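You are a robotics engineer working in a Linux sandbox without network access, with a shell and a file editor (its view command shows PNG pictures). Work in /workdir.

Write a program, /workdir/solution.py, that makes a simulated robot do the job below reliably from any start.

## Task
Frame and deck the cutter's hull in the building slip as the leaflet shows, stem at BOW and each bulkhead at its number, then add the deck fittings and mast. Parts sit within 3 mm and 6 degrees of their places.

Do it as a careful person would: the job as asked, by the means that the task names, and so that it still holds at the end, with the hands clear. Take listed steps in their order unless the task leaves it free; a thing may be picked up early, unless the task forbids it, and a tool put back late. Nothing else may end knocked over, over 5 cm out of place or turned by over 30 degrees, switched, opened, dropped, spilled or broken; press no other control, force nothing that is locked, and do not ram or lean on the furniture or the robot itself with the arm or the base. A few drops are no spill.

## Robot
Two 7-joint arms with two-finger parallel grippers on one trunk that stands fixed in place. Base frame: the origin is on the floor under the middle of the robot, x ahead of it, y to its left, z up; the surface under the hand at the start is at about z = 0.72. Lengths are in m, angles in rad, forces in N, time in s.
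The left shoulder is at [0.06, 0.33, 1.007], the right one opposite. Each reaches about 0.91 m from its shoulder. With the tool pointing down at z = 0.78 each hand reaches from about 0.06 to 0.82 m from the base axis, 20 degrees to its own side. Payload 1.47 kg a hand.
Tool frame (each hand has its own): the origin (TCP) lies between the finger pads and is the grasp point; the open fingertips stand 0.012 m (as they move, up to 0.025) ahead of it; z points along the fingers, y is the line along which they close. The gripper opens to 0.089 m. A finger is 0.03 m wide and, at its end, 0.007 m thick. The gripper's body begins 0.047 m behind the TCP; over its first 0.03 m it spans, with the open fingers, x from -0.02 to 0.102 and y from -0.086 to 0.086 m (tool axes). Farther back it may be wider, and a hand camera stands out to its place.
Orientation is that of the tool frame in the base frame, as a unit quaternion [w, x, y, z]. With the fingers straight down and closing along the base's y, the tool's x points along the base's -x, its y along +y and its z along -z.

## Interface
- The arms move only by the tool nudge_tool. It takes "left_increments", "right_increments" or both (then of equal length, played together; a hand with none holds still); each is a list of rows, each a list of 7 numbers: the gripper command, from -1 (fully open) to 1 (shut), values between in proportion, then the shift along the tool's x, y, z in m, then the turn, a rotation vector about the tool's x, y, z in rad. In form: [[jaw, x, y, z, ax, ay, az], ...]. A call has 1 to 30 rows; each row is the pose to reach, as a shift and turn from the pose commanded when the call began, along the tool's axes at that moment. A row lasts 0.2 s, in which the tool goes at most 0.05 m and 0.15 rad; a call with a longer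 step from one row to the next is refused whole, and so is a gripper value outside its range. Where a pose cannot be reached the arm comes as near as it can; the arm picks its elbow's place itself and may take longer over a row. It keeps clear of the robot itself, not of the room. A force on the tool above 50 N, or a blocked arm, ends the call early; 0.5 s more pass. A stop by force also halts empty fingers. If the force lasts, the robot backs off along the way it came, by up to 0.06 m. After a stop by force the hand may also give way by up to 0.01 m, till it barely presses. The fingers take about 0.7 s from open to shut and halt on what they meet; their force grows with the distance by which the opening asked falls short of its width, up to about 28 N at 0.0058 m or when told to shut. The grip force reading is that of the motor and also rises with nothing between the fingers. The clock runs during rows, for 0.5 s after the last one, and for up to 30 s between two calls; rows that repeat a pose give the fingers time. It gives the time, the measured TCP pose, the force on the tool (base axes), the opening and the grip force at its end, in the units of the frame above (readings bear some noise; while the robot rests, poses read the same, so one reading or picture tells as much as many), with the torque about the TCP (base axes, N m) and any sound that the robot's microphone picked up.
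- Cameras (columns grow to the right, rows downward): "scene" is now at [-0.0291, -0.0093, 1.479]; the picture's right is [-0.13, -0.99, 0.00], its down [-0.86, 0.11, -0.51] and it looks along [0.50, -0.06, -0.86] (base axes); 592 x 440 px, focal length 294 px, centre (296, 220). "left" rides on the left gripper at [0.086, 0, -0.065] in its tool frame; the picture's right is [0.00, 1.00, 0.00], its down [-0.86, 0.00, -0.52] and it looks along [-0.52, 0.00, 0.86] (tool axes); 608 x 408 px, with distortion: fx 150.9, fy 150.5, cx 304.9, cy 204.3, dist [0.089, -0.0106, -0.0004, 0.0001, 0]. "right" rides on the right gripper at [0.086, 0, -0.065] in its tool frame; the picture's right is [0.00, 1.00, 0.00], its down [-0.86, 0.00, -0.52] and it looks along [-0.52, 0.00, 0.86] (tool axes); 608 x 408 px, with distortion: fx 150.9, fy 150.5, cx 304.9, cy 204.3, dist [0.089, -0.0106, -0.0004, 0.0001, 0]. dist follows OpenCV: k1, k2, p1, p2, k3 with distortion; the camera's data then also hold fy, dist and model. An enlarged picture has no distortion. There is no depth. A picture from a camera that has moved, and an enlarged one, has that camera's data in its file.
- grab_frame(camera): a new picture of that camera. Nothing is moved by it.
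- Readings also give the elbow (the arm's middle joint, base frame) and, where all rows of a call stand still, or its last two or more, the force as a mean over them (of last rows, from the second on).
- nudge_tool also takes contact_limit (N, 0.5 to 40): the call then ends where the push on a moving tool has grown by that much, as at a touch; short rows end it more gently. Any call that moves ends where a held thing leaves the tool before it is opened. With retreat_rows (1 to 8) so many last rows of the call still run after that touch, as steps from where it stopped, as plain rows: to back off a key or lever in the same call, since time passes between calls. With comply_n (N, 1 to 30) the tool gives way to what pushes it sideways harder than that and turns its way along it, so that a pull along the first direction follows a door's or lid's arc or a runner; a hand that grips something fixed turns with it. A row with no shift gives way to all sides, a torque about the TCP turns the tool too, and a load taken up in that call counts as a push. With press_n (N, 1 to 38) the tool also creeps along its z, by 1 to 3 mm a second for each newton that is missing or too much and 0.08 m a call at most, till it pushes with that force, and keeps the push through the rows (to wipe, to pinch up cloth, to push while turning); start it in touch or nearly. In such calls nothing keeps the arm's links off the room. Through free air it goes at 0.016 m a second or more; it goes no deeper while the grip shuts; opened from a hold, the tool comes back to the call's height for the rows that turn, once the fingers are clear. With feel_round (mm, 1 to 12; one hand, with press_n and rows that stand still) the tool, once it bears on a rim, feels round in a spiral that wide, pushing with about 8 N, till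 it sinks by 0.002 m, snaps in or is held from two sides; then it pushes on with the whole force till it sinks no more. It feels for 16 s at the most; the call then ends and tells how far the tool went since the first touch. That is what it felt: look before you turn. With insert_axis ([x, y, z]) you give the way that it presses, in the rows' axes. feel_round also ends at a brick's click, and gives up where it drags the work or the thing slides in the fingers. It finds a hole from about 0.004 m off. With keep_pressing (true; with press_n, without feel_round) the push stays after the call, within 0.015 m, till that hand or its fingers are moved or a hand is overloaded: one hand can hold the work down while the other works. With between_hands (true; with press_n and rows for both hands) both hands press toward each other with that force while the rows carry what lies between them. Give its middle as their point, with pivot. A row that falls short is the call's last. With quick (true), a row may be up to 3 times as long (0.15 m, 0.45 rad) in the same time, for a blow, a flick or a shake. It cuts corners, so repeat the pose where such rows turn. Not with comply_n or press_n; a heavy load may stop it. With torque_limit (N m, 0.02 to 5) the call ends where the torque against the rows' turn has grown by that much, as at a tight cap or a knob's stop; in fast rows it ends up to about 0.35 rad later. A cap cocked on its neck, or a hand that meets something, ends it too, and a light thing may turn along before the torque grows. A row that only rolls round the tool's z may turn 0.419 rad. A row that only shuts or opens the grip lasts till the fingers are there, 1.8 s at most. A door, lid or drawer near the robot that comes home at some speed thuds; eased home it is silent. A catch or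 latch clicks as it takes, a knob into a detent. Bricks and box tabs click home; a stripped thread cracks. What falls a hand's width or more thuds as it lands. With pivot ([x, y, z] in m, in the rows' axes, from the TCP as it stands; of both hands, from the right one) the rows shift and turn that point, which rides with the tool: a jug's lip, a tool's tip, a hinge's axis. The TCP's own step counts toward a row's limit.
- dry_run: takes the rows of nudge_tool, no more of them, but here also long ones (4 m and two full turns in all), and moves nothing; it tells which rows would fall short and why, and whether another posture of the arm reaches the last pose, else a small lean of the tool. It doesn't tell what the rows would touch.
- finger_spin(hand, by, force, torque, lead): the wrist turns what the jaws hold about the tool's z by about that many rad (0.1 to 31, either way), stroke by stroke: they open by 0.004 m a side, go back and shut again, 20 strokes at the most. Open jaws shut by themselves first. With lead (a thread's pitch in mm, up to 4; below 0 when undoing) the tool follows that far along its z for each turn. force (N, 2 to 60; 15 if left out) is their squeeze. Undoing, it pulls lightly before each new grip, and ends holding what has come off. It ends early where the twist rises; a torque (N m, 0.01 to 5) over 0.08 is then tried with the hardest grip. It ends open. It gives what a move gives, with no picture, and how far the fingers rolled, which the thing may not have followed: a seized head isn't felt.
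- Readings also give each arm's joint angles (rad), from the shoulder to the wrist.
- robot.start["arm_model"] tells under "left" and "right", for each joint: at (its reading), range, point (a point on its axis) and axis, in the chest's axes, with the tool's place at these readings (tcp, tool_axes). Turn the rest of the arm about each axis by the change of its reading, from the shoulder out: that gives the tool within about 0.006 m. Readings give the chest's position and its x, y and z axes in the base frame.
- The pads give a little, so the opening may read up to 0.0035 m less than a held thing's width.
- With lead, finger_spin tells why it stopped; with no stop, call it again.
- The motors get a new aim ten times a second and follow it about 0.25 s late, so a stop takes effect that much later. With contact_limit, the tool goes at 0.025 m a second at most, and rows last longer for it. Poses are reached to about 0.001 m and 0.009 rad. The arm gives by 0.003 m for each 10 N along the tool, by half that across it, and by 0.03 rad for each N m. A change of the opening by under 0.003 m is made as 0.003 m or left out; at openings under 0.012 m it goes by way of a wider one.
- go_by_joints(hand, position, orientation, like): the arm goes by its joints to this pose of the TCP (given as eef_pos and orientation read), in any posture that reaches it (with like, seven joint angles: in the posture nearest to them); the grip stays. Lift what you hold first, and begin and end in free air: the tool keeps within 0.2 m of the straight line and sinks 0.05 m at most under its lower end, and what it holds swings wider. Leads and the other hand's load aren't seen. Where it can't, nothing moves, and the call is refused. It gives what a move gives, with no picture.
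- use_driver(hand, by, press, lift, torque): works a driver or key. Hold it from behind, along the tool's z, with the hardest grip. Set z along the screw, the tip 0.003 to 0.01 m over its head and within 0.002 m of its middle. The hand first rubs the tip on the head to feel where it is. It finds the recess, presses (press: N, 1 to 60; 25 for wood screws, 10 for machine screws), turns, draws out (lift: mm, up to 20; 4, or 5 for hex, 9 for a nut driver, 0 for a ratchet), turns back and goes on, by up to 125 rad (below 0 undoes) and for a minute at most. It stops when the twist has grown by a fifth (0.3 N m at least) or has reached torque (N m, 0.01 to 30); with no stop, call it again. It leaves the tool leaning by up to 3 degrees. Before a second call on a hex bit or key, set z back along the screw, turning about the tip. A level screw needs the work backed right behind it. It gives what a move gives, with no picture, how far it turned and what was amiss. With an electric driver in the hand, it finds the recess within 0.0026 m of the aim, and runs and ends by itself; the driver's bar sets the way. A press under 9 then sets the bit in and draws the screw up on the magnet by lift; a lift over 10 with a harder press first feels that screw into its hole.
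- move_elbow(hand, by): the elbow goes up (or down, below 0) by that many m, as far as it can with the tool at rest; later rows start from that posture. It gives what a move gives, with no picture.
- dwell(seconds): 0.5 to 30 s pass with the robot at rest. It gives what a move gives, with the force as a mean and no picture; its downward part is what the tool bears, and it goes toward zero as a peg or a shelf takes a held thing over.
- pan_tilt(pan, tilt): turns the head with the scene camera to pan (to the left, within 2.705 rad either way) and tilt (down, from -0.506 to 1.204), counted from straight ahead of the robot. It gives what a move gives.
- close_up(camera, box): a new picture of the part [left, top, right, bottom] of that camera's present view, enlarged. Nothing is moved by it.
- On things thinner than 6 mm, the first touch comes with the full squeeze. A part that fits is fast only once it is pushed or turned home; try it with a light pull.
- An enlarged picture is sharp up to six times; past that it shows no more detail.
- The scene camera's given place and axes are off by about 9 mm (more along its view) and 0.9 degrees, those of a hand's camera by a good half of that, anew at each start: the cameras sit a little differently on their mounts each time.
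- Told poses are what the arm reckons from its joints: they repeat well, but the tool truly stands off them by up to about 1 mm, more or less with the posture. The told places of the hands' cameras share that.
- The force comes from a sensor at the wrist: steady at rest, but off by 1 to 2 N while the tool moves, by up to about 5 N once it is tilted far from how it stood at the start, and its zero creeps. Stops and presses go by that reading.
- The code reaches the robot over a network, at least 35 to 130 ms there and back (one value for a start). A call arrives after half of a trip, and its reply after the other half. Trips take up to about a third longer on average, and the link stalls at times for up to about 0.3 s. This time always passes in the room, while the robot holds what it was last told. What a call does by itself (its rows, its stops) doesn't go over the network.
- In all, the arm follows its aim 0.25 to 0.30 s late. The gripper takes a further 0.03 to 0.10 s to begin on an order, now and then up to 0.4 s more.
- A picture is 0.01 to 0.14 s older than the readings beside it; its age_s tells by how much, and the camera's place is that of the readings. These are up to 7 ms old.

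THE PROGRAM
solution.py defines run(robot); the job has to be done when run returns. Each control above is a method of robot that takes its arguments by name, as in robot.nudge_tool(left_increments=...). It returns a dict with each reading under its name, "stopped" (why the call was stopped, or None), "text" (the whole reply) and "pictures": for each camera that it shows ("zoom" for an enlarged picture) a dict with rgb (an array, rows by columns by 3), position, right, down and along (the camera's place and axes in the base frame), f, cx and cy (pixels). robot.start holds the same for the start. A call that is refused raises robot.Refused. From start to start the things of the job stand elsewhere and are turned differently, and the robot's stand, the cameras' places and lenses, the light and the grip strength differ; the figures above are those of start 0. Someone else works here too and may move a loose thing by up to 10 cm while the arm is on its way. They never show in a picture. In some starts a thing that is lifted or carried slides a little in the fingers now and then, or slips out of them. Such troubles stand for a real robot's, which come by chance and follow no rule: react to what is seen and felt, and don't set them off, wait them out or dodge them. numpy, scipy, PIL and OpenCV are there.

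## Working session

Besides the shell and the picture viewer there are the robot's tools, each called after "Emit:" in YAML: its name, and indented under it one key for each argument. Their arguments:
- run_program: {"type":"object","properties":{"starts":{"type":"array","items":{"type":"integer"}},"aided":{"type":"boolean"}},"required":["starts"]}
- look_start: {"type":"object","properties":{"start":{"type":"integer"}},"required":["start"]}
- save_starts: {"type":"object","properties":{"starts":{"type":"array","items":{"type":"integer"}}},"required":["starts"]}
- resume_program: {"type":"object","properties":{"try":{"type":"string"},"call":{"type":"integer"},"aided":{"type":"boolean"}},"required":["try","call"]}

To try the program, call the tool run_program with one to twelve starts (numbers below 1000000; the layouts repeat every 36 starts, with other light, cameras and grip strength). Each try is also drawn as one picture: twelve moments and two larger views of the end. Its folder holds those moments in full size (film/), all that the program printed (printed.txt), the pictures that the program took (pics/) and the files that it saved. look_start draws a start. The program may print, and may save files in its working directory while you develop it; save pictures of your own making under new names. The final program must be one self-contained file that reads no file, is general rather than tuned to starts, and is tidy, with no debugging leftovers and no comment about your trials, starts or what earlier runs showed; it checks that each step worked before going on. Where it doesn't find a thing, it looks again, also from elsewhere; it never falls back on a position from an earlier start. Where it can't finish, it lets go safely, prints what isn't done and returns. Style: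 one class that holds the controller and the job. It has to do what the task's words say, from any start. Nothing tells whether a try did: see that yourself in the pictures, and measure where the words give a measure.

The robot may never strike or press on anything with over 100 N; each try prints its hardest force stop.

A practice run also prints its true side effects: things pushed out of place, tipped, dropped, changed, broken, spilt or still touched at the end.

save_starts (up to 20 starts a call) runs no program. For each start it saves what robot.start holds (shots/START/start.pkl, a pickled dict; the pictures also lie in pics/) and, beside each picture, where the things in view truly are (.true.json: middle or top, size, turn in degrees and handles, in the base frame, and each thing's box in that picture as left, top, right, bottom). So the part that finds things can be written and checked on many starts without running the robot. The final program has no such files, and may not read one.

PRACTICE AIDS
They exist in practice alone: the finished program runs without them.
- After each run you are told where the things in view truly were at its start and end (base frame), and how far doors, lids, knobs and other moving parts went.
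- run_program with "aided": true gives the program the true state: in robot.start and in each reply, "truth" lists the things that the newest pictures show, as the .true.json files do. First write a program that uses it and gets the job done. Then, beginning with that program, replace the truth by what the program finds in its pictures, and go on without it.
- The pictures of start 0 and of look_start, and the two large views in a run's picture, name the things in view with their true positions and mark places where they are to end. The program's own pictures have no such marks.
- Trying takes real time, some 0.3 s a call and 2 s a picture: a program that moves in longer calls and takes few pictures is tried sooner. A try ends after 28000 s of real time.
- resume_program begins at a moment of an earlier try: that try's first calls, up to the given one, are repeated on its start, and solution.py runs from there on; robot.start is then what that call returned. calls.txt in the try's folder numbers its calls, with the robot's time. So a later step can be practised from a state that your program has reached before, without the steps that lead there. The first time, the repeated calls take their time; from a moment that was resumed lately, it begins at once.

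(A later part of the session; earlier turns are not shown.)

```bash
cd /workdir && cat src/g_hand.py
```

```text
    # ------------------------------------------------------------ handling

    def around(self, shape, T, tool, reach=0.11):
        """Corners of a part, drawn in to within a reach of a tool pose."""
        return np.clip(apply(T, shape.corners), tool[:3, 3] - reach, tool[:3, 3] + reach)

    def close_on(self, hand, width):
        """Shut the fingers on something of a width, but not far past it if they miss. Tells whether they have it."""
        for opening in (width - 0.007, 0) if width > 0.02 else (0,):
            self.grip(hand, opening)
            if not max(0.003, width - 0.004) < self.width(hand) < width + 0.003:
                return False
        return True

    def seize(self, part, hand, hold, away, beyond=0.0):
        """Close a hand on a part, coming straight from a pose away from it and going a little beyond
        the hold. Gives the part as the hand's load."""
        pick = part.pose @ hold.pose
        start = away(pick, gap(self.aim[hand], pick)[0])
        self.opening[hand] = hold.opening
        self.move(hand, start, step=0.01)
        self.settle(hand)
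        there = self.creep(hand, away(pick, -beyond), 6, 0.004) < 0.003 + beyond
        if not there or not self.close_on(hand, hold.width):
            self.grip(hand, hold.opening)
            self.creep(hand, start, 12, 0.005)
            raise Setback(f"the fingers did not {'close on' if there else 'get to'} the {part.name}")
        slide = to_vector(inv(self.tool(hand)) @ pick) * (1, 0, 1, 0, 1, 0)
        return SimpleNamespace(part=part, hand=hand, hold=hold, width=self.width(hand), source=self.aim[hand],
                               held=from_vector(slide) @ inv(hold.pose))

    def take(self, part, hand, hold):
        pick = part.pose @ hold.pose
        away = way_in(pick, hold.opening, self.cloud(part))[0]
        views = self.look_twice(hand, away(pick, 0.05), self.around(part.shape, part.pose, pick))
        found = self.refit(part, views, loosely(part.shape, 2))
        part.sure = False
        if found.worst < (0.45 if part.haunts else 0.55):
            raise Setback(f"the {part.name} is not where it was")
        part.pose = found.pose
        part.haunts.append(part.pose)
        part.misses += 1
        self.load = self.seize(part, hand, hold, away, 0.0018)
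        part.misses = 0
        self.creep(hand, raised(self.aim[hand], part.lift), 12, 0.005)

    def drag(self, part):
        """Draw a part that cannot be taken where it lies into the open, with the shut fingertips pressed on it."""
        part.misses = 0
        for way in [] if on_stand(part) else self.ways_out(part):
            for hand, T in islice(self.presses(part, way), 3):
                self.clear_for(hand)
                if self.can_reach(hand, withdrawn(T, 0.08), T, way @ T):
                    self.opening[hand], part.sure, self.slip.sure = 0, False, False
                    part.drags.append((part.pose, unit(way[:3, 3])))
                    self.travel(hand, withdrawn(T, 0.08))
                    self.creep(hand, withdrawn(T, -0.004), 3, 0.004)
                    self.follow(hand, [self.aim[hand]] * 5, press_n=5)
                    pressed = self.aim[hand] = self.tool(hand)
                    self.move(hand, way @ pressed, step=0.005, press_n=5, comply_n=10)
                    self.aim[hand] = self.tool(hand)
                    part.pose = shift(*(self.aim[hand] - pressed)[:2, 3]) @ part.pose
                    return self.move(hand, withdrawn(self.aim[hand], 0.08), step=0.008)
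        raise Setback(f"there is no way to take the {part.name}")

    def sight_load(self, views, doubts):
        """See how the load sits in the fingers. If it does not show plainly, it may have swung about the pads."""
        part, held, tool = self.load.part, self.load.held, self.tool(self.load.hand)
        fits = [self.refit(part, views, doubt, tool @ held, pivot=inv(held)) for doubt in doubts]
        if best(fits).worst < 0.8:
            fits += [self.refit(part, views, (1, 0.3, 1, 0.7, 0.7, 0.7), tool @ turn(y=swing) @ held, pivot=inv(held))
                     for swing in np.arange(-8, 9, 2) * DEG]
        part.pose = best(fits).pose
        self.load.held = inv(tool) @ part.pose

    def hand_over(self, hand, hold):
        """Have a hand take the load over from the other one."""
        load, part = self.load, self.load.part
        self.meet(hand, hold)
        self.open_up(hand)
        self.travel(hand, withdrawn(part.pose @ hold.pose, 0.075), alone=False)
        views = [self.picture(side, self.around(part.shape, part.pose, self.tool(side) @ shift(z=ahead)), 0.015)
                 for side, ahead in ((hand, 0.075), (load.hand, 0))]
        self.sight_load(views, [(1.5, 1, 1.5, 1.5, 2.25, 1.5), (5, 1, 5, 1.5, 7.5, 1.5), (3, 1, 3, 5, 4.5, 5)])
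        self.load = self.seize(part, hand, hold, withdrawn)
        lowest = min(apply(part.pose, part.shape.corners)[:, 2].min(), lowest_of_hand(self.aim[hand], hold.opening))
        self.load.source = raised(self.aim[hand], MAT + 0.002 - lowest)
        try:
            self.grip(load.hand, load.hold.opening)
        finally:
            self.move(load.hand, withdrawn(self.aim[load.hand], 0.07), step=0.008)

    def sight_base(self, part, views, guess, doubt=None, pivot=None):
        """Where the part that another goes onto stands in some views, by its own edges and, unless they
        have play, by those of the parts on it. The hull may lean in the slip."""
        base = part.base
        members = [base] + [other for other in self.parts if other.done and other.base is base and part.kind != "frame"]
        shape = joined([(member.shape, (member.place - base.place)[:3, 3]) for member in members])
        if doubt is None:
            doubt, pivot = loosely(shape, 1) * (1, 1, 1, 0, 1, 1) + (0, 0, 0, 1.2, 0, 0), inv(base.place)
        return fit(views, shape, guess, doubt, self.bodies(*members), pivot)

    def post_lookout(self, hand, T):
        """Bring the other hand to where its camera sees the face of the plate that a hand holds at a pose."""
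        other, posts, cloud = OTHER[hand], [], self.cloud()
        target = T[:3, 3] - 0.03 * UP
        for azimuth in np.arange(0, 360, 15) * DEG:
            away = np.array([np.cos(azimuth), np.sin(azimuth), 0])
            facing = abs(away @ T[:3, 1])
            for distance, swing in product((0.36, 0.42, 0.5), (0, -0.5, 0.5)):
                post = pointing_down((0, 0, 0), azimuth + swing) @ turn(y=-25 * DEG)
                post[:3, 3] = target + distance * (0.82 * away + 0.57 * UP) - post[:3, :3] @ MOUNT[:3, 3]
                side = (post[1, 3] - T[1, 3]) * np.sign(SHOULDERS[other][1])
                if facing > 0.3 and side > 0.1 and ease(other, post) > 0.03 and room(post, OPEN, cloud) > 0.018:
                    posts.append((facing - 2 * distance - 0.2 * abs(swing) + min(side, 0.2), len(posts), post))
        for _, _, post in sorted(posts, reverse=True)[:8]:
            if self.can_reach(other, post):
                self.opening[other] = OPEN
                return self.travel(other, post, alone=False)

    def line_up(self, hand, berth):
        """Hover over a berth, and see where it is and how the part sits in the fingers.
        Gives the tool pose at which the part is home."""
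        load, part, origin = self.load, self.load.part, self.load.part.base.pose
        for _ in range(4):
            goal = origin @ berth
            T = goal @ inv(load.held)
            points = np.vstack([self.around(part.shape, P, T) for P in (part.pose, goal)])
            views = [self.picture(hand, points, 0.012)]
            origin = self.sight_base(part, views, origin).pose
            if OTHER[hand] not in self.parked:
                points = np.vstack([apply(P, part.shape.corners) for P in (part.pose, goal)])
                views.append(self.picture(OTHER[hand], np.r_[points, points - 0.04 * UP], 0.015))
                seen = self.sight_base(part, views[1:], origin, (1.5, 1.5, 1.5, 0.2, 0.2, 0.2), berth)
                views[1].camera = origin @ inv(seen.pose) @ views[1].camera
            self.sight_load(views, [(1, 0.3, 1, 0.7, 1.5, 1), (5, 0.3, 5, 0.7, 7.5, 1)])
            T = origin @ berth @ inv(load.held)
            hover = raised(T, part.entry + 0.005)
            distance, angle = gap(hover, self.aim[hand])
            self.move(hand, raised(hover, max(0, self.aim[hand][2, 3] - hover[2, 3])), hover, step=0.01)
            self.settle(hand)
            if distance < 0.004 and angle < 2 * DEG:
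                break
        return T

    def lower(self, hand, T, caught):
        """Feel a part down to a tool pose. Where it meets something, it gives way to a push from the side,
        or else tries a little to each side. Tells whether the part is down, or caught in its berth."""
        rest, lowest = self.force(hand), np.inf
        offset = np.zeros(3)
        for _ in range(30):
            left = self.creep(hand, raised(pose(offset) @ T, 0.0007), 4)
            push = (self.force(hand) - rest) * (1, 1, 0)
            pushed = np.linalg.norm(push) > 1.2 and np.linalg.norm(offset) < 0.003
            if left < 0.002 or lowest - 0.001 < left < caught and not pushed:
                return True
            if pushed:
                offset = offset + push / SIDE_STIFFNESS + 0.0002 * unit(push)
            if left < lowest - 0.001:
                lowest, centre, steps = left, offset, dithers()
            if not pushed and left > caught:
                step = next(steps, None)
                if step is None:
                    break
                offset = centre + self.slip.pose[:3, :3] @ step
            self.move(hand, raised(self.aim[hand], 0.002), raised(pose(offset) @ T, left + 0.003), step=0.002)
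        return left < caught

    def put(self, hand, berth):
        part = self.load.part
        T = part.base.pose @ berth @ inv(self.load.held)
        self.travel(hand, raised(T, part.entry + 0.005 + sag(self.load)))
        self.post_lookout(hand, raised(T, part.entry))
        for _ in range(3):
            T = self.line_up(hand, berth)
            if self.lower(hand, T, part.caught):
                return self.release()
            self.move(hand, raised(self.aim[hand], part.entry + 0.005 - (self.aim[hand] - T)[2, 3]), step=0.005)
        raise Setback(f"the {part.name} does not go in")

    def release(self):
        load, self.load = self.load, None
        self.grip(load.hand, load.hold.opening)
        away = way_in(self.aim[load.hand], load.hold.opening, self.cloud(load.part))[0]
        self.move(load.hand, away(self.aim[load.hand], 0.05), step=0.008)

    def set_down(self):
        """Put the load back, or on the mat below where it changed hands."""
        hand, source = self.load.hand, self.load.source
        self.travel(hand, self.clear_over(hand, raised(source, self.load.part.lift)))
        self.creep(hand, source, 5, 0.004)
        self.release()

    def check(self, part, hand, berth):
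        """See whether a part that was let go sits in its berth."""
        goal = part.base.pose @ berth
        over = raised(self.aim[hand], 0.2 * np.ptp(part.shape.corners[:, 0]))
        views = self.look_twice(hand, over, self.around(part.shape, goal, self.aim[hand], 0.2))
        seen = self.sight_base(part, views, part.base.pose).pose @ berth
        found = self.refit(part, views, loosely(part.shape, 1.5), seen)
        miss = to_vector(inv(seen) @ found.pose)
        miss[2] = max(miss[2], 0)
        part.sure = found.worst > 0.5
        part.done = part.sure and np.linalg.norm(miss[:3]) < 0.0024 and np.linalg.norm(miss[3:]) < 3.5 * DEG
        part.pose = goal if part.done else found.pose

    def true_up(self):
        """See whether the hull stands upright in the slip; if it leans, right it by the stem head."""
        keel, deck = self.parts[0], self.parts[-1].base
        hand, hold = min(product(SHOULDERS, stem_holds()), key=lambda grip: strain(grip[0], keel.pose @ grip[1].pose))
        pick = keel.pose @ hold.pose
        for _ in range(4):
            views = self.look_twice(hand, raised(pick, 0.12), self.around(self.slip.shape, self.slip.pose, pick, 0.15))
            slip = self.refit(self.slip, views, loosely(self.slip.shape, 1)).pose
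            found = self.refit(deck, views, (1, 2, 1, 1.2, 0.3, 0.3), slip @ deck.place)
            if abs((inv(slip) @ found.pose)[1, 3]) < 0.0015:
                return
            self.opening[hand] = hold.opening
            self.move(hand, raised(pick, 0.04), step=0.01)
            if self.creep(hand, pick, 6, 0.004) < 0.003:
                self.grip(hand, 0)
                self.grip(hand, hold.opening)
            self.move(hand, raised(pick, 0.04), step=0.008)
        raise Setback("the hull leans in the slip")

    # ------------------------------------------------------------ the job

    def take_stock(self, part):
        """Make sure of where a part is, and of all else that may have moved."""
        if not self.slip.sure:
            self.follow_slip()
        for other in 2 * self.parts:
            if not other.sure and other.pose is not None:
                with suppress(Setback):
                    self.find(other)
        if not part.sure:
            self.find(part)

    def install(self, part):
        """Make one try at fitting a part."""
        grips = []
        try:
            if self.load:
                self.set_down()
            self.take_stock(part)
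            for hand in SHOULDERS:
                if hand != self.busy or self.winding(hand) > 1.4:
                    self.park(hand)
            grips, berth = ([], None) if part.misses > 2 and not on_stand(part) else self.plan(part)
            if not grips:
                return self.drag(part)
            self.take(part, *grips[0])
            for hand, hold in grips[1:]:
                self.hand_over(hand, hold)
            self.put(grips[-1][0], berth)
            self.check(part, grips[-1][0], berth)
        except (Setback, self.robot.Refused) as setback:
            print(f"Setback: {setback}.")
            self.busy = None
        self.slip.sure &= part.done
        part.setbacks += [hold for _, hold in grips]

    def complete(self, step):
        """Fit the parts of one step of the leaflet. One that fails twice running waits for the others."""
        for part in 6 * step:
            for _ in range(2):
                if not part.done:
                    self.install(part)
        if not all(part.done for part in step):
            raise Setback("a part could not be fitted")

    def stand_clear(self):
        """Put down what is held, and take both hands away."""
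        for _ in range(3):
            with suppress(Setback, self.robot.Refused):
                if self.load:
                    self.set_down()
                for hand in SHOULDERS:
                    self.park(hand)

    def build(self):
        try:
            self.prepare()
            for step in self.steps:
                self.complete(step)
            self.true_up()
            print("The hull is framed, decked and fitted out.")
        except (Setback, self.robot.Refused) as setback:
            print(f"Stopped: {setback}. Not fitted: {[part.name for part in self.parts if not part.done]}")
        finally:
            self.stand_clear()


def run(robot):
    Shipwright(robot).build()
```

```bash
cd /workdir && cat src/b_kit.py
```

```text
# ---------------------------------------------------------------- the kit (mm; x to the bow, z up)

SLOTS = {number: 198.0 - 38 * number for number in range(1, 10)}
SECTIONS = {1: (62, 1.7), 2: (84, 2.03), 3: (100, 2.42), 4: (110, 2.89), 5: (114, 3.27),
            6: (106, 2.59), 7: (96, 2.08), 8: (88, 1.63), 9: (76, 1.38)}  # beam and fullness
TRANSOM_SLOT = -170.0
SHEER = 70.0
DECK = 75.0
MAST_AT = 65.0
TABLE = 0.72
MAT = TABLE + 0.009
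EASEL = np.array([(x, 185 + 105 * s, 290 * s - 25) for x in range(-200, 231, 6) for s in np.linspace(0, 1, 50)]) * MM


def slip_model():
    rail = [(2.75, 0), (17.9, 0), (17.9, 2), (7.05, 2), (7.05, 13.4), (4.25, 13.4), (2.75, 10.3)]
    solids = [box(-197, 213, -44.9, 44.9, -13.5, 0, "white"),
              prism("y", [(180.5, 0), (190, 0), (190, 9), (183, 9), (180.5, 5.8)], -7, 7),
              prism("y", [(-180.5, 0), (-188, 0), (-188, 13.2), (-183, 13.2), (-180.5, 10)], -7, 7)]
    for side in (1, -1):
        solids.append(prism("x", [(side * y, z) for y, z in rail], -175, 175))
        solids += [prism("z", circle(x, side * 13, 2.85, 12), 2, 3.4) for x in (-163, -49, 65, 141)]
    return model(solids)


def notch(middle, half, top, floor, chamfer):
    """The corners of a slot with a chamfered mouth, from its positive side to its negative one."""
    lip = top - np.sign(top - floor) * chamfer
    return [(middle + half + chamfer, top), (middle + half, lip), (middle + half, floor),
            (middle - half, floor), (middle - half, lip), (middle - half - chamfer, top)]


def keel_model():
    outline = [(-180, SHEER), (-180, 0), (180, 0), (180, 11), (190, 22.2), (202, 48.2), (206, 82), (197, 82),
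               (197, SHEER)]
    for x in [*SLOTS.values(), TRANSOM_SLOT]:
        outline += notch(x, 2.77, SHEER, 44, 1.2)
    step = rectangle(MAST_AT - 5.35, MAST_AT + 5.35, -5.35, 5.35)
    return model([prism("y", outline, -2.5, 2.5, "ply", "red"),
                  box(MAST_AT - 9, MAST_AT + 9, -9, 9, 36.2, SHEER, "red", holes=[step]),
                  *[prism("z", circle(x, 0, 2), SHEER, 78, edges=()) for x in (-158, -44, -19, 180)]])


def frame_model(beam, fullness, colour="ply", notched=True):
    """A bulkhead or the transom. Its origin is the middle of its top edge."""
    depths = np.array([54, 52, 49, 45, 40, 34, 27, 19, 10, 0])
    side = 8 + (beam / 2 - 8) * (1 - (depths / 54) ** fullness) ** 0.85
    half = [(0, -26), (2.85, -26), (2.85, -52.8), (4.05, -54), *zip(side, -depths)]
    half += notch(20, 3.3, 0, -10.1, 1) if notched else []
    return model([prism("x", mirrored(half), -2.5, 2.5, colour, "red")])


def deck_model(stations, holes, openings):
    """A deck from its half breadths, round holes and openings. Its origin is on the middle of its top."""
    middle = (stations[0][0] + stations[-1][0]) / 2
    outline = [(x - middle, y) for y, x in mirrored([(y, x) for x, y in stations])]
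    loops = [circle(x - middle, 0, radius, 16) for x, radius in holes]
    loops += [rectangle(x - middle - a, x - middle + a, -b, b) for x, a, b in openings]
    return model([prism("z", outline, -5, 0, "ply", "red", holes=loops)])


def aft_deck_model():
    return deck_model([(-173, 33), (-144, 38), (-106, 44), (-68, 48.3), (-30.3, 53)], [(-158, 2.25), (-44, 2.25)],
                      [(-120, 14.15, 13.15), (-72, 17.15, 16.15)])


def fore_deck_model():
    return deck_model([(-29.7, 53), (8, 57), (46, 55), (84, 50), (122, 42), (160, 31), (180, 19.2), (194.2, 6)],
                      [(-19, 2.25), (180, 2.25), (MAST_AT, 5.4)], [(14, 22.15, 19.15), (132, 8.15, 20.15)])


def block(half_length, half_breadth, low, high, colour=None):
    return box(-half_length, half_length, -half_breadth, half_breadth, low, high, colour)


def plug(half_length, half_breadth):
    """The chamfered foot of a fitting."""
    outline = rectangle(-half_length, half_length, -half_breadth, half_breadth)
    return [prism("z", outline, -3.7, 0, "ply"),
            prism("z", outline, -4.7, -3.7, "ply", flare=1 - 1 / np.array([half_length, half_breadth]))]


def windlass_model():
    return model([*plug(8, 20), block(10.9, 22.9, 0, 2.9, "red"),
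                  box(-4.9, 4.9, 17, 22.9, 2.9, 21.8, "red"), box(-4.9, 4.9, -22.9, -17, 2.9, 21.8, "red"),
                  prism("y", circle(0, 13, 6, 8), -17, 17, "red", edges=())])


def grating_model():
    holes = [np.c_[rectangle(x - 1.4, x + 1.4, y - 1.4, y + 1.4), np.full(4, 11.2)]
             for x in range(-18, 19, 6) for y in range(-15, 16, 6)]
    return model([*plug(22, 19), block(24.8, 21.8, 0, 9.6), block(23, 20, 9.6, 11.2, "yellow")],
                 [(corners, UP, "yellow") for corners in holes])


def companion_model():
    return model([*plug(17, 16), block(19.8, 18.75, 0, 17.2, "red"), block(20.85, 19.85, 17.2, 19.2, "red")])


def skylight_model():
    panes = [np.array(rectangle(x - 4.1, x + 4.1, side * 3, side * 13.4)) for x in (-10, 0, 10) for side in (1, -1)]
    return model([*plug(14, 13), prism("x", mirrored([(0, 17.15), (16, 11.05), (16, 0)]), -17, 17, "white")],
                 [(np.c_[pane, 17.2 - 0.381 * np.abs(pane[:, 1])],
                   unit(np.array([0, 0.381 * np.sign(pane[0, 1]), 1])), "pane") for pane in panes])


def stringer_model():
    return model([block(165, 3, -10, 0, "red")])


def mast_model():
    return model([prism("z", circle(0, 0, 5.03), 0, 88, "yellow", edges=["side"]),
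                  prism("z", circle(0, 0, 4.12), 88, 136.3, "yellow", edges=["side"], flare=1.22),
                  prism("z", circle(0, 0, 4.12), 136.3, 157.5)])


# ---------------------------------------------------------------- the robot's build

SHOULDERS = {"left": np.array([0.06, 0.33, 1.007]), "right": np.array([0.06, -0.33, 1.007])}
OTHER = {"left": "right", "right": "left"}
OPEN = 0.0887
CEILING = 1.06
SIDE_STIFFNESS = 6000
MOUNT = pose((0.086, 0, -0.065), Rotation.from_matrix([[0, -0.8564, -0.5163], [1, 0, 0],
                                                       [0, -0.5163, 0.8564]]).as_matrix())


def fingertip(opening):
    """How far the fingertips stand ahead of the TCP: they swing on 55 mm links."""
    return np.sqrt(0.055 ** 2 - (0.0355 - (OPEN - opening) / 2) ** 2) - 0.030


@cache
def hand_boxes(opening):
    """A hand as boxes in its tool frame, each a low and a high corner: a finger from its tip on,
    the body, the wrist, the camera, and the other finger."""
    inner, tip = opening / 2 / MM, fingertip(opening) / MM
    finger = np.array([((-half, inner, tip - end), (half, inner + thickness, tip - start))
                       for half, thickness, start, end in ((15.5, 7, 0, 42), (9, 14, 10, 25), (9, 20, 25, 40),
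                                                           (15, 30, 40, 57), (15, 53, 57, 100))])
    trunk = [((-27, -53, -80), (27, 53, -45)), ((-58, -55, -270), (45, 55, -80)), ((35, -16, -125), (109, 16, -62))]
    return np.r_[finger, trunk, np.sort(finger * (1, -1, 1), axis=1)] * MM


@cache
def hand_points(opening, count=5):
    steps = np.array(list(product(np.linspace(0, 1, count), repeat=3)))
    return np.vstack([low + steps * (high - low) for low, high in hand_boxes(opening)])


def hand_model(opening):
    """What of a hand may hide something from a camera."""
    boxes = np.delete(hand_boxes(opening + 0.002), 7, 0) / MM + np.array([[-1], [1]]) * (1.5, 0.9, 1.5)
    return SimpleNamespace(solids=[box(*corners.T.ravel()) for corners in boxes])


def pointing_down(position, azimuth):
    """The tool pose with the fingers straight down and the hand's camera toward an azimuth."""
    return pose(position) @ turn(z=azimuth) @ turn(x=np.pi)


def azimuth_of(T):
    return np.arctan2(T[1, 0] + T[0, 1], T[0, 0] - T[1, 1])


def wrap(angle):
    return (angle + np.pi) % (2 * np.pi) - np.pi


def heading(hand, position):
    return np.arctan2(*(position - SHOULDERS[hand])[1::-1])


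def wrist_angles(hand, T):
    """About how far the last three joints are from straight at a tool pose, with the elbow up."""
    forearm = unit(apply(T, (0, 0, -0.247)) - SHOULDERS[hand] - 0.3 * UP)
    x, y, z = forearm @ T[:3, :3]
    sideways = forearm[0] * T[1, 2] - forearm[1] * T[0, 2]
    return np.arctan2(sideways, z * forearm[2] - T[2, 2]), np.arctan2(np.hypot(x, y), z), np.arctan2(y, x)


def elbow_up(hand, T):
    """About what the joints read at a tool pose, with the elbow up."""
    mirror = 1 if hand == "right" else -1
    roll, bend, twist = wrist_angles(hand, T)
    return np.array([mirror * heading(hand, T[:3, 3]), 0, 0, 2.2, mirror * roll, bend, -mirror * twist])


def wrist_turn(hand, T):
    return wrist_angles(hand, T)[2]


def stretch(hand, T):
    """The distance from shoulder to wrist at a tool pose."""
    shoulder = apply(inv(T), SHOULDERS[hand])
    return np.hypot(np.hypot(*shoulder[:2]) - 0.076, shoulder[2] + 0.247)


def crossing(hand, T):
    """How much too near to the trunk a tool pose is for an arm that reaches across to it."""
    ahead, aside = (T[:3, 3] - SHOULDERS[hand])[:2]
    return max(0.0, -0.5 * aside * np.sign(SHOULDERS[hand][1]) - ahead)


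def ease(hand, T):
    """The room (m) that an arm has left to its limits at a tool pose; below 0 it cannot get there."""
    span = stretch(hand, T)
    roll, bend, twist = np.abs(wrist_angles(hand, T))
    return min(0.645 - span, span - 0.11, 0.15 * min(2.3 - roll, bend - 0.15, 2.2 - bend, 2.85 - twist))


def strain(hand, T, rise=0.0):
    """What it costs an arm to hold its tool at a pose and up to a height over it."""
    lean = np.pi - tilt_of(T)
    slack = min(ease(hand, T), ease(hand, raised(T, rise)))
    if slack < 0:
        return np.inf
    return lean + 2 * lean ** 2 + 50 * max(0, 0.04 - slack) + 20 * crossing(hand, T) + 0.1 * abs(wrist_turn(hand, T))


def within_reach(hand, T):
    """A tool pose, shifted as far as an arm needs to get there."""
    T = shift(x=crossing(hand, T)) @ T
    outward = unit((T[:3, 3] - SHOULDERS[hand]) * (1, 1, 0))
    for _ in range(60):
        span = stretch(hand, T)
        if 0.17 < span < 0.625:
            break
        T = pose(0.01 * np.sign(0.4 - span) * outward) @ T
    return T


def parking(hand):
    return pointing_down((0.36, 1.4 * SHOULDERS[hand][1], 1.03), 0)


def raised(T, height):
    return shift(z=height) @ T


def backed_off(T, distance):
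    """A tool pose moved upward in the plane of its pads."""
    return pose(distance * unit(UP - T[2, 1] * T[:3, 1])) @ T


def withdrawn(T, distance):
    return T @ shift(z=-distance)


def lowest_of_hand(T, opening):
    return np.min(hand_points(opening, 2) @ T[2, :3]) + T[2, 3]


def room(T, opening, points, most=0.02):
    """How far the nearest of some points is from a hand, up to a most."""
    points = apply(inv(T), points[points @ T[:3, 2] < T[:3, 3] @ T[:3, 2] + fingertip(opening) + most])
    points[:, 1] = np.abs(points[:, 1])
    x, y, z = points[np.maximum(np.abs(points[:, 0]), points[:, 1]) < 0.11 + most].T
    return min(np.max([low[0] - x, x - high[0], low[1] - y, y - high[1], low[2] - z, z - high[2]], 0).min(initial=most)
               for low, high in hand_boxes(opening)[:8])


def way_in(T, opening, points):
    """How a hand gets to a pose among some points, from above or else along its fingers, and its room on the way."""
    for away in (backed_off, withdrawn):
        free = min(room(away(T, back), opening, points, 0.004) for back in (0, 0.015, 0.03))
        if free > 0.0003:
            return away, free
    return backed_off, 0


def roomy(T, cloud):
    """The nearest pose over a tool pose at which the fingers can open and shut freely."""
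    while min(room(T, opening, cloud) for opening in (0, OPEN / 2, OPEN)) < 0.012:
        T = raised(T, 0.01)
    return T


def line(hand, start, goal, step=0.04, twist=0.13):
    """Tool poses along a straight line; the wrist turns the way round that its range allows."""
    tilts = [unit(np.cross(T[:3, 2], UP)) * (np.pi - tilt_of(T)) for T in (start, goal)]
    turns = [wrist_turn(hand, T) for T in (start, goal)]
    if gap(start, goal)[1] < 0.3:
        turns[1] = turns[0] + wrap(turns[1] - turns[0])
    path, done, stride = [start], 0.0, 1 / (gap(start, goal)[0] // step + 1)
    while done < 0.99999:
        for s in np.minimum(done + stride * 0.85 ** np.arange(60), 1):
            T = pose((start + s * (goal - start))[:3, 3]) @ turn(*tilts[0] + s * (tilts[1] - tilts[0])) @ turn(x=np.pi)
            T = T @ turn(z=wrist_turn(hand, T) - turns[0] - s * (turns[1] - turns[0]))
            if gap(path[-1], T)[1] <= twist:
                break
        path, done = path + [T], s
    return path[1:]


# ---------------------------------------------------------------- the parts and how to hold them

def holds(centre, azimuth, width, gape, depths, leans=(0,), sides=(0,), cost=0.0, roll=0, firm=True):
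    """Ways to hold a part at a point (mm), with the hand's camera toward an azimuth (degrees) or opposite, all
    rolled about the part's x. The fingers come wider than the part by gape, and their tips go past the point
    by one of the depths. Only a firm hold will do to put the part in."""
    base, tip = pose(np.multiply(centre, MM)) @ turn(x=roll * DEG), fingertip(width * MM)
    return [SimpleNamespace(pose=T, tips=apply(T, [(0, half * width * MM, tip) for half in (-0.5, 0.5)]), firm=firm,
                            width=width * MM, opening=(width + gape) * MM, cost=cost + 0.4 * rank + 0.1 * abs(side))
            for flip, lean in product((0, 180), leans)
            for tool in [base @ pointing_down((0, 0, 0), (azimuth + flip) * DEG) @ turn(y=lean * DEG)]
            for (rank, depth), side in product(enumerate(depths), sides)
            for T in [tool @ shift(x=side * MM, z=depth * MM - tip)]]


def chords(outline, pad):
    """Where pads of a half length grip across an outline without squeezing it out: angle, middle and length."""
    rim = np.vstack([np.linspace(a, b, int(2 * np.linalg.norm(b - a)) + 2)
                     for a, b in zip(outline, np.roll(outline, -1, 0))])
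    for angle, offset in product(range(-75, 91, 15), range(-42, 43, 7)):
        axes = turn(z=angle * DEG)[:2, :2]
        across, along = ((rim - rim.mean(0)) @ axes).T
        inner, outer = (np.abs(across - offset) < pad + margin for margin in (-2, 2))
        if inner.any():
            ends, length = (along[inner].min(), along[inner].max()), np.ptp(along[inner])
            one, other = (across[inner & (np.abs(along - end) < 0.3)] for end in ends)
            skew = np.abs(one[:, None] - other).min() / max(length, 1)
            if 30 < length < 79 and np.ptp(along[outer]) < length + 2.2 and skew < 0.3:
                yield angle, rim.mean(0) + axes @ (offset, np.mean(ends)), length


def rim_holds(shape):
    """Ways to pick up a frame that lies flat by its rim: with the whole pads, or leaning and with their corners."""
    ways = []
    for pad, leans in ((13, [0]), (4, [-20, 20, -40, 40])):
        for (angle, middle, length), lean in product(chords(shape.solids[0].loops[0], pad), leans):
            depths = (np.array([6, 1.5, 0.3]) - 3.5 * np.sin(abs(lean) * DEG)) / np.cos(lean * DEG)
            cost = 1 + min(abs(angle) / 30, 1) + abs(lean) / 40 + np.linalg.norm(middle - (0, -27)) / 12
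            ways += holds((0, *middle), 0, length, 8, depths, (lean + 90, lean - 90), [12 * np.sign(lean)], cost,
                          roll=90 + angle, firm=False)
    return ways


def wing_holds(shape):
    """Ways to pick up a frame by its faces from any side, with only an edge of the pads on it."""
    outline, ways = shape.solids[0].loops[0], []
    for roll, side, bite in product(range(0, 360, 15), (1, -1), (7, 13)):
        outward = side * turn(x=roll * DEG)[1:3, 1]
        middle = outline[np.argmax(outline @ outward)] + (15.5 - bite) * outward
        ways += holds((0, *middle), 90, 5, 9, (12, 3), cost=3.5 - bite / 10, roll=roll, firm=False)
    return ways


def go_together(one, other):
    """Whether two hands can have a part by two holds at once."""
    return all(room(withdrawn(a.pose, back), wide, apply(b.pose, hand_points(b.width, 7)), 0.003) > 0.0025
               and room(b.pose, b.width, apply(withdrawn(a.pose, back), hand_points(wide, 7)), 0.003) > 0.0025
               for back, open_ in ((0, True), (0, False), (0.015, True))
               for a, b in ((one, other), (other, one)) for wide in [a.opening if open_ else a.width])


def new_part(name, shape, place, base, ways, rest, entry=0, caught=0, lift=30, twins=2, kind=None, stand=()):
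    """A part of the kit (mm). It goes to a place in the hull, on a base part. Rest is its height over the mat as it
    comes, and lift how far to raise it from there. It goes in from entry above its place, and cannot miss any
    more from caught above it. It looks alike in so many twins about its z. Its stand is made of blocks, each
    given by its middle x, half length, half breadth and height."""
    blocks = [prism_skin(box(x - a, x + a, -b, b, 0, height - 2))[::5, :3] for x, a, b, height in stand]
    return SimpleNamespace(name=name, kind=kind or name, shape=shape, place=pose(np.multiply(place, MM)), base=base,
                           holds=[way for way in ways if room(way.pose, way.opening, shape.skin[::7], 0.001) > 0.0005],
                           rest=rest * MM, entry=entry * MM, caught=caught * MM, lift=lift * MM,
                           twins=[turn(z=2 * np.pi * k / twins) for k in range(twins)], stand=blocks,
                           pose=None, stood=None, sure=False, done=False, haunts=[], setbacks=[], drags=[], misses=0)


def keel_part(slip):
    ways = [way for x in (10, -35, 110) for way in holds((x, 0, 58), 0, 5, 20, (16,), (0, -15, 15), cost=abs(x) / 50)]
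    ways += [way for x in (27, -87, 103, -127, 141)
             for way in holds((x, 0, 35), 0, SHEER, 10, (6, 1.5), (0, 180), cost=abs(x) / 50, roll=90)]
    return new_part("keel", keel_model(), (0, 0, 0), slip, ways, rest=0, entry=20, caught=6, lift=40, twins=1,
                    stand=[(8, 100, 8, 12)])


def stem_holds():
    return holds((213, 0, 70), 0, 5, 20, (8,), (0, -15, 15, -30, 30))


def frame_parts(keel):
    ways = []
    for side in (1, -1):
        ways += holds((0, side * 26, -8), 90, 5, 11, (12, 6), (0, -15, 15, -30, 30, -45, 45, -90, 90))
        ways += holds((0, side * 31, -8), 90, 5, 11, (12,), (0, -15, 15, -30, 30), cost=1.0)
        ways += holds((0, side * 14, -36), 90, 5, 11, (10,), range(90, 271, 30), cost=1.0)
    frames = [(f"bulkhead {number}", frame_model(*SECTIONS[number]), x, 19) for number, x in SLOTS.items()]
    frames.append(("transom", frame_model(66, 1.15, "red", notched=False), TRANSOM_SLOT, 8))
    return [new_part(name, shape, (x, 0, SHEER), keel, ways + wing_holds(shape) + rim_holds(shape), rest=54, entry=60,
                     caught=20, lift=60, kind="frame", stand=[(0, spine, 2.5, 28), (0, 8, 14, 14)])
            for name, shape, x, spine in frames]


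def stringer_parts(keel):
    ways = []
    for x in 19.5 + 38 * np.arange(-4, 4):
        ways += holds((x, 0, -3), 0, 6, 7, (3, 1.5), cost=abs(x) / 100)
        ways += holds((x, 0, 0), 0, 6, 7, (3.5,), (-18, 18), (-3.5, 3.5), cost=abs(x) / 100)
        ways += holds((x, 0, -5), 0, 10, 9, (2, 0.8), (0, 180), cost=abs(x) / 100, roll=90)
    return [new_part(name, stringer_model(), (7.5, y, SHEER), keel, ways, rest=18, entry=15, caught=7, kind="stringer",
                     stand=[(100, 3, 8, 8), (-100, 3, 8, 8)])
            for name, y in (("port stringer", 20), ("starboard stringer", -20))]


def deck_parts(keel):
    """Decks are held by the strip between an opening and the edge."""
    decks = []
    for name, shape, x, strip, y, width, gape, bar in (
            ("aft deck", aft_deck_model(), -101.65, 29.65, 32.9, 33.5, 7, 44),
            ("fore deck", fore_deck_model(), 82.25, -68.25, 38.1, 37.85, 8, 76)):
        ways = [way for side in (1, -1) for way in holds((strip, side * y, -2), 0, width, gape, (2,))]
        ways += holds((0, 0, -2.5), 0, 5, 14, (-26,), (0, 180), cost=1.0, roll=90)
        decks.append(new_part(name, shape, (x, 0, DECK), keel, ways, rest=17, entry=14, caught=3, twins=1, kind="deck",
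                              stand=[(bar, 3, 30, 12), (-bar, 3, 30, 12)]))
    return decks


def fitting_parts(aft, fore):
    """Fittings are held by their sides or their ends, at one height from above and at another from below."""
    fittings = []
    for name, shape, x, deck, heights, breadth, length in (
            ("windlass", windlass_model(), 132, fore, (12, 8), 45.8, 21.8),
            ("grating", grating_model(), 14, fore, (11, 0), 43.6, 49.6),
            ("skylight", skylight_model(), -120, aft, (11, 1), 32, 34),
            ("companion", companion_model(), -72, aft, (15, 6), 39.7, 41.7)):
        ways = []
        for height, leans in zip(heights, (range(-90, 91, 15), range(105, 256, 15))):
            ways += holds((0, 0, height), 0, breadth, 14, (8, 5, 2), leans, (0, -8, 8))
            if name == "windlass":
                leans = [lean for lean in leans if abs(lean) >= 60]
            ways += holds((0, 0, height), 90, length, 14, (8, 5, 2), leans, (0, -8, 8), cost=0.3)
        if name == "windlass":
            ways += holds((0, 0, 12), 90, 13, 14, (8, 5), (0, -15, 15), cost=2.0)
        fittings.append(new_part(name, shape, (x, 0, DECK), deck, ways, rest=4.7, entry=10, caught=2.5, kind="fitting"))
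    return fittings


def mast_part(fore):
    ways = [way for azimuth in range(0, 180, 45)
            for way in holds((0, 0, 147), azimuth, 8.2, 16, (9,), (0, -15, 15, -30, 30))]
    for height, width in ((75, 10), (105, 9.7), (45, 10), (125, 9.2), (20, 10)):
        ways += holds((0, 0, height), 0, width, 14, (6, 2.8), (90, -90, 60, -60), cost=1.0 + abs(height - 75) / 50)
    return new_part("mast", mast_model(), (MAST_AT, 0, 41.7), fore, ways, rest=1.5, entry=42, caught=20, lift=35,
                    twins=8, stand=[(0, 13, 13, 22)])


def leaflet(slip):
    """The parts, in the steps in which they are to be fitted."""
    keel = keel_part(slip)
    frames, decks = frame_parts(keel), deck_parts(keel)
    return [[keel], frames[:-1], frames[-1:], stringer_parts(keel), decks, fitting_parts(*decks), [mast_part(decks[1])]]


def on_stand(part):
    return part.stood is not None and gap(raised(part.stood, part.rest), part.pose)[0] < 0.008


def attitudes(part):
    """The likeliest ways in which a part rests at first, each with the height of its origin over the mat."""
    ways = [(np.eye(4), part.rest)]
    if part.kind == "fitting":
        for attitude in (turn(x=20 * DEG), turn(y=100 * DEG), turn(x=90 * DEG)):
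            ways.append((attitude, -apply(attitude, part.shape.corners)[:, 2].min() - 0.006))
    return ways


def rolled(part, angle):
    """A turn of a part about its length."""
    middle = part.shape.corners[:, 2].min() / 2
    return shift(z=middle) @ turn(x=angle) @ shift(z=-middle)


def look_alikes(part):
    """Turns of a part after which it looks nearly, but not quite, the same."""
    return [np.eye(4)] + {"fitting": [turn(z=np.pi / 2)], "stringer": [rolled(part, np.pi / 2)],
                          "keel": [turn(z=np.pi)], "deck": [turn(z=np.pi)]}.get(part.kind, [])


def nearest_twin(part, T, like):
    """Of the poses in which a part looks the same, the one nearest to another. A leaning mast has its y level."""
    if part.kind == "mast" and tilt_of(T) > 0.2:
        return pose(T[:3, 3]) @ turn(z=np.arctan2(T[1, 2], T[0, 2])) @ turn(y=tilt_of(T))
    if part.kind in ("stringer", "deck") and T[2, 2] < 0:
        T = T @ rolled(part, np.pi)
    return min((T @ twin for twin in part.twins), key=lambda other: gap(other, like)[1])


def cheapest(costs, limit=30):
    """The indices of the costs under a limit, from the least on."""
    return [tuple(k) for k in np.argwhere(costs < limit)[np.argsort(costs[costs < limit], kind="stable")]]


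def dithers():
    """Small steps to all sides, in widening rings."""
    ring = np.array([(0, -1, 0), (0, 1, 0), (1, 0, 0), (-1, 0, 0), (1, -1, 0), (-1, 1, 0), (1, 1, 0), (-1, -1, 0)])
    return iter(np.r_[0.0008 * ring, 0.0016 * ring[:4]])


def sag(load):
    """How far an end of a held part may hang lower than it was last seen."""
    return 0.005 + 0.2 * np.abs(apply(load.held, load.part.shape.corners)[:, 0]).max()
```

```bash
cd /workdir && cat src/c_vision.py; grep -n "def hunt" -A48 src/c_with_scan.py
```

```text
# ---------------------------------------------------------------- fitting models to pictures

def project(view, points):
    """Pixels and depths of points of the base frame."""
    local = apply(inv(view.camera), points)
    depth = np.maximum(local[..., 2], 1e-4)
    return view.f * local[..., :2] / depth[..., None] + view.centre, depth


def in_picture(view, pixels, margin):
    size = np.array(view.image.shape[1::-1])
    return np.all((pixels >= margin) & (pixels <= size - 1 - margin), axis=-1)


def visible_edges(view, shape, T, others, most=700):
    """Indices of the edge points of a model that show as a clean line in a view."""
    eye = view.camera[:3, 3]
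    points = apply(T, shape.points)
    pixels, depth = project(view, points)
    sight = unit(apply(inv(T), eye) - shape.points)
    facing = np.einsum("nkd,nd->nk", shape.normals, sight)
    breadth = facing * shape.breadths * (view.f / depth)[:, None]
    front = breadth > 0.7
    sliver = (front & (breadth < 3.0)).any(1)
    outline = (facing[:, 0] > 0) != (facing[:, 1] > 0)
    lengthwise = np.abs(np.sum(shape.tangents * sight, 1)) > 0.96
    keep = np.where(shape.rounded, outline, front.any(1) & ~sliver) & ~lengthwise
    index = np.flatnonzero(keep & in_picture(view, pixels, 4) & (depth > 0.02))
    index = index[~hidden(points[index], eye, [(shape, T), *others, *view.fingers])]
    if len(index) > most:
        index = index[np.linspace(0, len(index) - 1, most).astype(int)]
    return index


def edge_profiles(view, shape, T, index, reach):
    """For edge points: the edge strength across each, out to reach (m), and how many
    pixels the point goes across for each unit of a small shift and turn of the model."""
    local = shape.points[index]
    points = apply(T, local)
    pixels, depth = project(view, points)
    along = unit(project(view, points + 1e-4 * shape.tangents[index] @ T[:3, :3].T)[0] - pixels)
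    across = along[:, ::-1] * (1, -1)
    slope = np.c_[across * view.f, -np.sum(across * (pixels - view.centre), 1)] / depth[:, None]
    slope = slope @ view.camera[:3, :3].T @ T[:3, :3]
    radius = int(np.clip(reach * view.f / np.median(depth), 4, 70))
    offsets = np.arange(-radius - 1, radius + 2)[None, :, None]
    colours = 0
    for slide in (-1.5, 0, 1.5):
        grid = ((pixels + slide * along)[:, None] + offsets * across[:, None]).astype(np.float32)
        colours = colours + cv2.remap(view.image, grid, None, cv2.INTER_LINEAR,
                                      borderMode=cv2.BORDER_REPLICATE) / 3
    strength = np.linalg.norm(colours[:, 2:] - colours[:, :-2], axis=2) / 2
    return strength, np.c_[slope, np.cross(local, slope)], radius


def edge_peaks(strength, radius, keep=6):
    """Places (pixels from the middle) and weights of the strongest edges in each profile."""
    before, middle, after = strength[:, :-2], strength[:, 1:-1], strength[:, 2:]
    height = np.where((middle >= before) & (middle > after), middle, 0)
    fine = 0.5 * (before - after) / np.minimum(before - 2 * middle + after, -1e-9)
    order = np.argsort(-height, axis=1)[:, :keep]
    place = order + 1 - radius + np.clip(np.take_along_axis(fine, order, 1), -0.5, 0.5)
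    return place, edge_weight(np.take_along_axis(height, order, 1))


def edge_weight(strength):
    return strength ** 2 / (strength ** 2 + 0.022 ** 2)


def sway(shape, spread):
    """How far a model's corners go at most with each column of a spread."""
    moves = spread[:3].T[:, None] + np.cross(spread[3:].T[:, None], shape.corners)
    return np.linalg.norm(moves, axis=2).max(1)


def importance(slopes):
    """Weights of edge points, more for the few that tell what the many others leave open."""
    leverage = np.sum(slopes @ np.linalg.inv(slopes.T @ slopes + 30 * np.eye(6)) * slopes, 1)
    weights = np.minimum((leverage / (leverage.mean() + 1e-9) + 1e-9) ** 0.75, 6)
    return weights / weights.sum()


def search(views, shape, T, spread, others):
    """A few different poses near T, within about 2.5 times the spread, whose edges lie well on the pictures'."""
    reach = 2.5 * np.linalg.norm(sway(shape, spread))
    tables = []
    for view in views:
        index = visible_edges(view, shape, T, others, 500 // len(views) + 100)
        if len(index) > 5:
            strength, slope, radius = edge_profiles(view, shape, T, index, reach)
            weight = edge_weight(strength).astype(np.float32)
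            tables.append((weight - cv2.blur(weight, (21, 1)), slope @ spread, radius))
    if not tables:
        return [T]
    slopes = np.vstack([table[1] for table in tables])
    counts = importance(slopes)
    metric = (slopes.T * counts) @ slopes
    counts = np.split(counts, np.cumsum([len(table[1]) for table in tables])[:-1])
    random = np.random.default_rng(0)
    trials = np.r_[np.zeros((1, 6)), random.normal(size=(3000, 6)) * random.uniform(0.3, 1.6, (3000, 1))]
    for blur, keep in ((2.5, 30), (1.8, 20), (1.2, 10), (0.8, 3)):
        score = -0.002 * np.sum(trials ** 2, 1)
        for (weight, slope, radius), count in zip(tables, counts):
            soft = cv2.GaussianBlur(weight, (0, 0), blur, sigmaY=0.01) * np.sqrt(blur)
            column = np.clip(np.round(trials @ slope.T + radius), 0, 2 * radius).astype(int)
            score = score + soft[np.arange(len(soft)), column] @ count
        trials, leaders = trials[np.argsort(-score)], []
        while len(trials) and len(leaders) < keep:
            leaders.append(trials[0])
            apart = trials - trials[0]
            trials = trials[np.sum(apart @ metric * apart, 1) > 2.0]
        jitter = random.normal(size=(1200, 6)) * blur / 7 * random.random((1200, 1))
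        trials = np.r_[leaders, np.resize(leaders, (1200, 6)) + jitter]
    return [T @ from_vector(spread @ leader) for leader in leaders]


def refine(views, shape, T, guess, spread, others):
    """Draw a model's edges onto the nearest edges of the pictures. Gives the pose, its covariance,
    and the share of the model's edge points that lie on an edge, in all views and in the worst."""
    prior = np.linalg.inv(spread @ spread.T)
    for widths in ((2.2, 1.8, 1.5), (1.8, 1.4, 1.1), (1.1, 0.9, 0.7, 0.7)):
        places, weights, slopes = [], [], []
        for view in views:
            index = visible_edges(view, shape, T, others)
            if len(index) > 5:
                strength, slope, radius = edge_profiles(view, shape, T, index, 0)
                place, weight = edge_peaks(strength, radius)
                places.append(place), weights.append(weight), slopes.append(slope)
        if not places:
            return SimpleNamespace(pose=guess, covariance=spread @ spread.T, share=0.0, worst=0.0, count=0)
        place, weight, slope = map(np.concatenate, (places, weights, slopes))
        step, strayed = np.zeros(6), to_vector(inv(guess) @ T)
        for width in widths:
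            miss = place - (slope @ step)[:, None]
            claim = weight * np.exp(-0.5 * (miss / width) ** 2)
            claim /= claim.sum(1, keepdims=True) + 0.25
            trust = min(1.0, 60 / len(slope)) / (0.6 * width) ** 2
            information = trust * (slope.T * claim.sum(1)) @ slope + prior
            pull = trust * slope.T @ np.sum(claim * miss, 1) - prior @ (strayed + step)
            step = step + np.linalg.solve(information, pull)
        T = T @ from_vector(step)
    miss = place - (slope @ step)[:, None]
    hits = np.max(weight * (np.abs(miss) < np.hypot(1, 0.00025 * np.linalg.norm(slope[:, :3], axis=1))[:, None]), 1)
    each = np.split(hits, np.cumsum([len(rows) for rows in slopes])[:-1])
    worst = min((np.mean(rows) for rows in each if len(rows) > 30), default=np.mean(hits))
    return SimpleNamespace(pose=T, covariance=np.linalg.inv(information), share=hits @ importance(slope @ spread),
                           worst=worst, count=len(hits))


def shrunk(view, factor):
    image = cv2.resize(view.image, None, fx=1 / factor, fy=1 / factor, interpolation=cv2.INTER_AREA)
    return SimpleNamespace(**{**vars(view), "image": cv2.GaussianBlur(image, (0, 0), 0.5), "f": view.f / factor,
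                              "centre": (view.centre + 0.5) / factor - 0.5})


def fit(views, shape, guess, doubt, others=(), pivot=np.eye(4)):
    """Fit a model's edges to pictures, in smaller copies first if the guess is loose. The doubt
    tells how far off it may be, as shifts (mm) and turns (degrees) of a pivot on the model."""
    spread = adjoint(pivot) * np.multiply(doubt, [MM] * 3 + [DEG] * 3)
    scale = max(view.f / np.linalg.norm(view.camera[:3, 3] - guess[:3, 3]) for view in views)
    factor = min(4, int(scale * sway(shape, spread).max() / 3))
    if factor > 1:
        small, starts = [shrunk(view, factor) for view in views], []
        for T in search(small, shape, guess, spread, others):
            rough = refine(small, shape, T, guess, spread, others)
            wider = np.linalg.inv(4 * rough.covariance) + np.linalg.inv(spread @ spread.T)
            starts += search(views, shape, rough.pose, np.linalg.cholesky(np.linalg.inv(wider)), others)[:1]
    else:
        starts = search(views, shape, guess, spread, others)
    return best([refine(views, shape, T, guess, spread, others) for T in starts])


def loosely(shape, distance):
    """The doubt of a pose that may be off by a distance (mm) at any end of a model."""
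    return np.r_[[distance] * 3, np.minimum(distance * MM / sway(shape, np.eye(6))[3:] / DEG, 1.5 * distance)]


def merit(found):
    """The share of a fit, which counts for less where little of the model shows."""
    return found.share * min(1.0, found.count / 160)


def best(fits, key=lambda found: found.share):
    return max(fits, key=key)


def make_view(picture, tool, correction):
    image = cv2.GaussianBlur(np.log(picture["rgb"].astype(np.float32) + 25), (0, 0), 0.7)
    return SimpleNamespace(image=image, rgb=picture["rgb"], tool=tool, camera=tool @ MOUNT @ correction, f=picture["f"],
                           centre=np.array([picture["cx"], picture["cy"]]) - 0.5, masked=[])


def solve_mount(views, fits):
    """How a hand's camera sits off its mount, from fits of one thing that rests level in
    its views. Gives that correction and the thing's pose."""
    seen = [inv(view.camera) @ found.pose for view, found in zip(views, fits)]
    scales = []
    for view, found in zip(views, fits):
        wobble = adjoint(inv(found.pose) @ view.tool) * ([0.0004] * 3 + [0.001] * 3)
        scales.append(np.linalg.inv(np.linalg.cholesky(9 * found.covariance + wobble @ wobble.T)))

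    def thing(x):
        return pose(fits[0].pose[:3, 3] + x[6:9]) @ turn(z=yaw_of(fits[0].pose) + x[9])

    def misses(x):
        return np.array([scale @ to_vector(inv(thing(x)) @ view.tool @ MOUNT @ from_vector(x[:6]) @ T)
                         for view, T, scale in zip(views, seen, scales)])

    x = least_squares(lambda x: np.r_[misses(x).ravel(), x[:3] / 0.008, x[3:6] / 0.008], np.zeros(10),
                      loss="soft_l1", x_scale=0.001).x
    return from_vector(x[:6]), thing(x)
173:def hunt(views, shape, others, hints, spot, reach, draws=150000, keep=6):
174-    """The poses within a reach of a spot at which some views best show a part that may lie anyhow and on anything.
175-    It may well be turned as in one of some hints."""
176-    random = np.random.default_rng(0)
177-    points, colours = signatures(shape)
178-    middle = shape.corners.mean(0)
179-    extremes = shape.corners[np.unique(np.argmax(ROUND_ABOUT @ shape.corners.T, 1))]
180-    faces = Rotation.create_group("O")
181-    props = np.vstack([apply(T, other.skin[::400]) for other, T in others])
182-    props = props[props[:, 2] > MAT + 0.02]
183-    radius = np.linalg.norm(extremes - middle, axis=1).max() + 0.01
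184-    for view in views:
185-        view.novel, view.depths = novelty(view, others)
186-
187-    def rate(turns, places, count):
188-        centres = places + turns @ middle
189-        astray = np.linalg.norm(centres[:, :2] - np.clip(centres[:, :2], spot - reach, spot + reach), axis=1)
190-        support = np.max((cdist(centres[:, :2], props[:, :2]) < radius) * props[:, 2], 1, initial=MAT + 0.02)
191-        lowest = places[:, 2] + (turns[:, 2] @ extremes.T).min(1)
192-        unfounded = np.abs(lowest - np.clip(lowest, TABLE - 0.002, support))
193-        return evidence(views, shape, turns, places, count) - 5 * astray - 30 * unfounded
194-
195-    found = []
196-    for view in views * (draws // len(views) // 10000 + 1):
197-        flat = Rotation.from_rotvec(np.outer(random.uniform(0, 7, 5000), UP)) * faces[random.integers(24, size=5000)]
198-        near = Rotation.from_matrix(np.resize([T[:3, :3] for T in hints] or [np.eye(3)], (1500, 3, 3)))
199-        turns = Rotation.concatenate([flat, near, Rotation.random(3500, random)])
200-        turns = (turns * Rotation.from_rotvec(random.normal(size=(10000, 3)) * random.uniform(0, 0.2, (10000, 1))))
201-        turns = turns.as_matrix()
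202-        side = np.argmax(turns[:, 2] @ ROUND_ABOUT.T, 1)
203-        pick = random.integers(points.shape[2], size=len(turns))
204-        anchors = np.einsum("nij,nj->ni", turns, points[side, 0, pick])
205-        pixels = np.zeros((len(turns), 2))
206-        for colour in np.unique(colours):
207-            odds = cv2.blur(view.novel[colour], (5, 5)).ravel().astype(float) ** 2 + 1e-9
208-            rows = colours[side, 0, pick] == colour
209-            drawn = random.choice(len(odds), rows.sum(), p=odds / odds.sum())
210-            pixels[rows] = np.transpose(np.divmod(drawn, view.novel.shape[2])[::-1])
211-        rays = np.c_[(pixels - view.centre) / view.f, np.ones(len(pixels))] @ view.camera[:3, :3].T
212-        heights = MAT + np.maximum(random.uniform(-0.07, 0.09, len(turns)), 0) - (turns[:, 2] @ extremes.T).min(1)
213-        eye = view.camera[:3, 3]
214-        places = eye + rays * ((heights + anchors[:, 2] - eye[2]) / np.minimum(rays[:, 2], -0.1))[:, None] - anchors
215-        good = np.argsort(-rate(turns, places, 14))[:150]
216-        found.append((turns[good], places[good]))
217-    turns, places = (np.concatenate(rows) for rows in zip(*found))
218-    apart = np.clip(np.max(reach) / 10, 0.012, 0.03)
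219-    for step, most in ((12, 60), (10, 50), (8, 40), (6, 30), (5, 25), (4, 20), (3, 15), (2, 12), (1.5, 12), (0, keep)):
220-        order, leaders = np.argsort(-rate(turns, places, 40 if step > 5 else 100)), []
221-        corners = extremes @ turns.transpose(0, 2, 1) + places[:, None]
```

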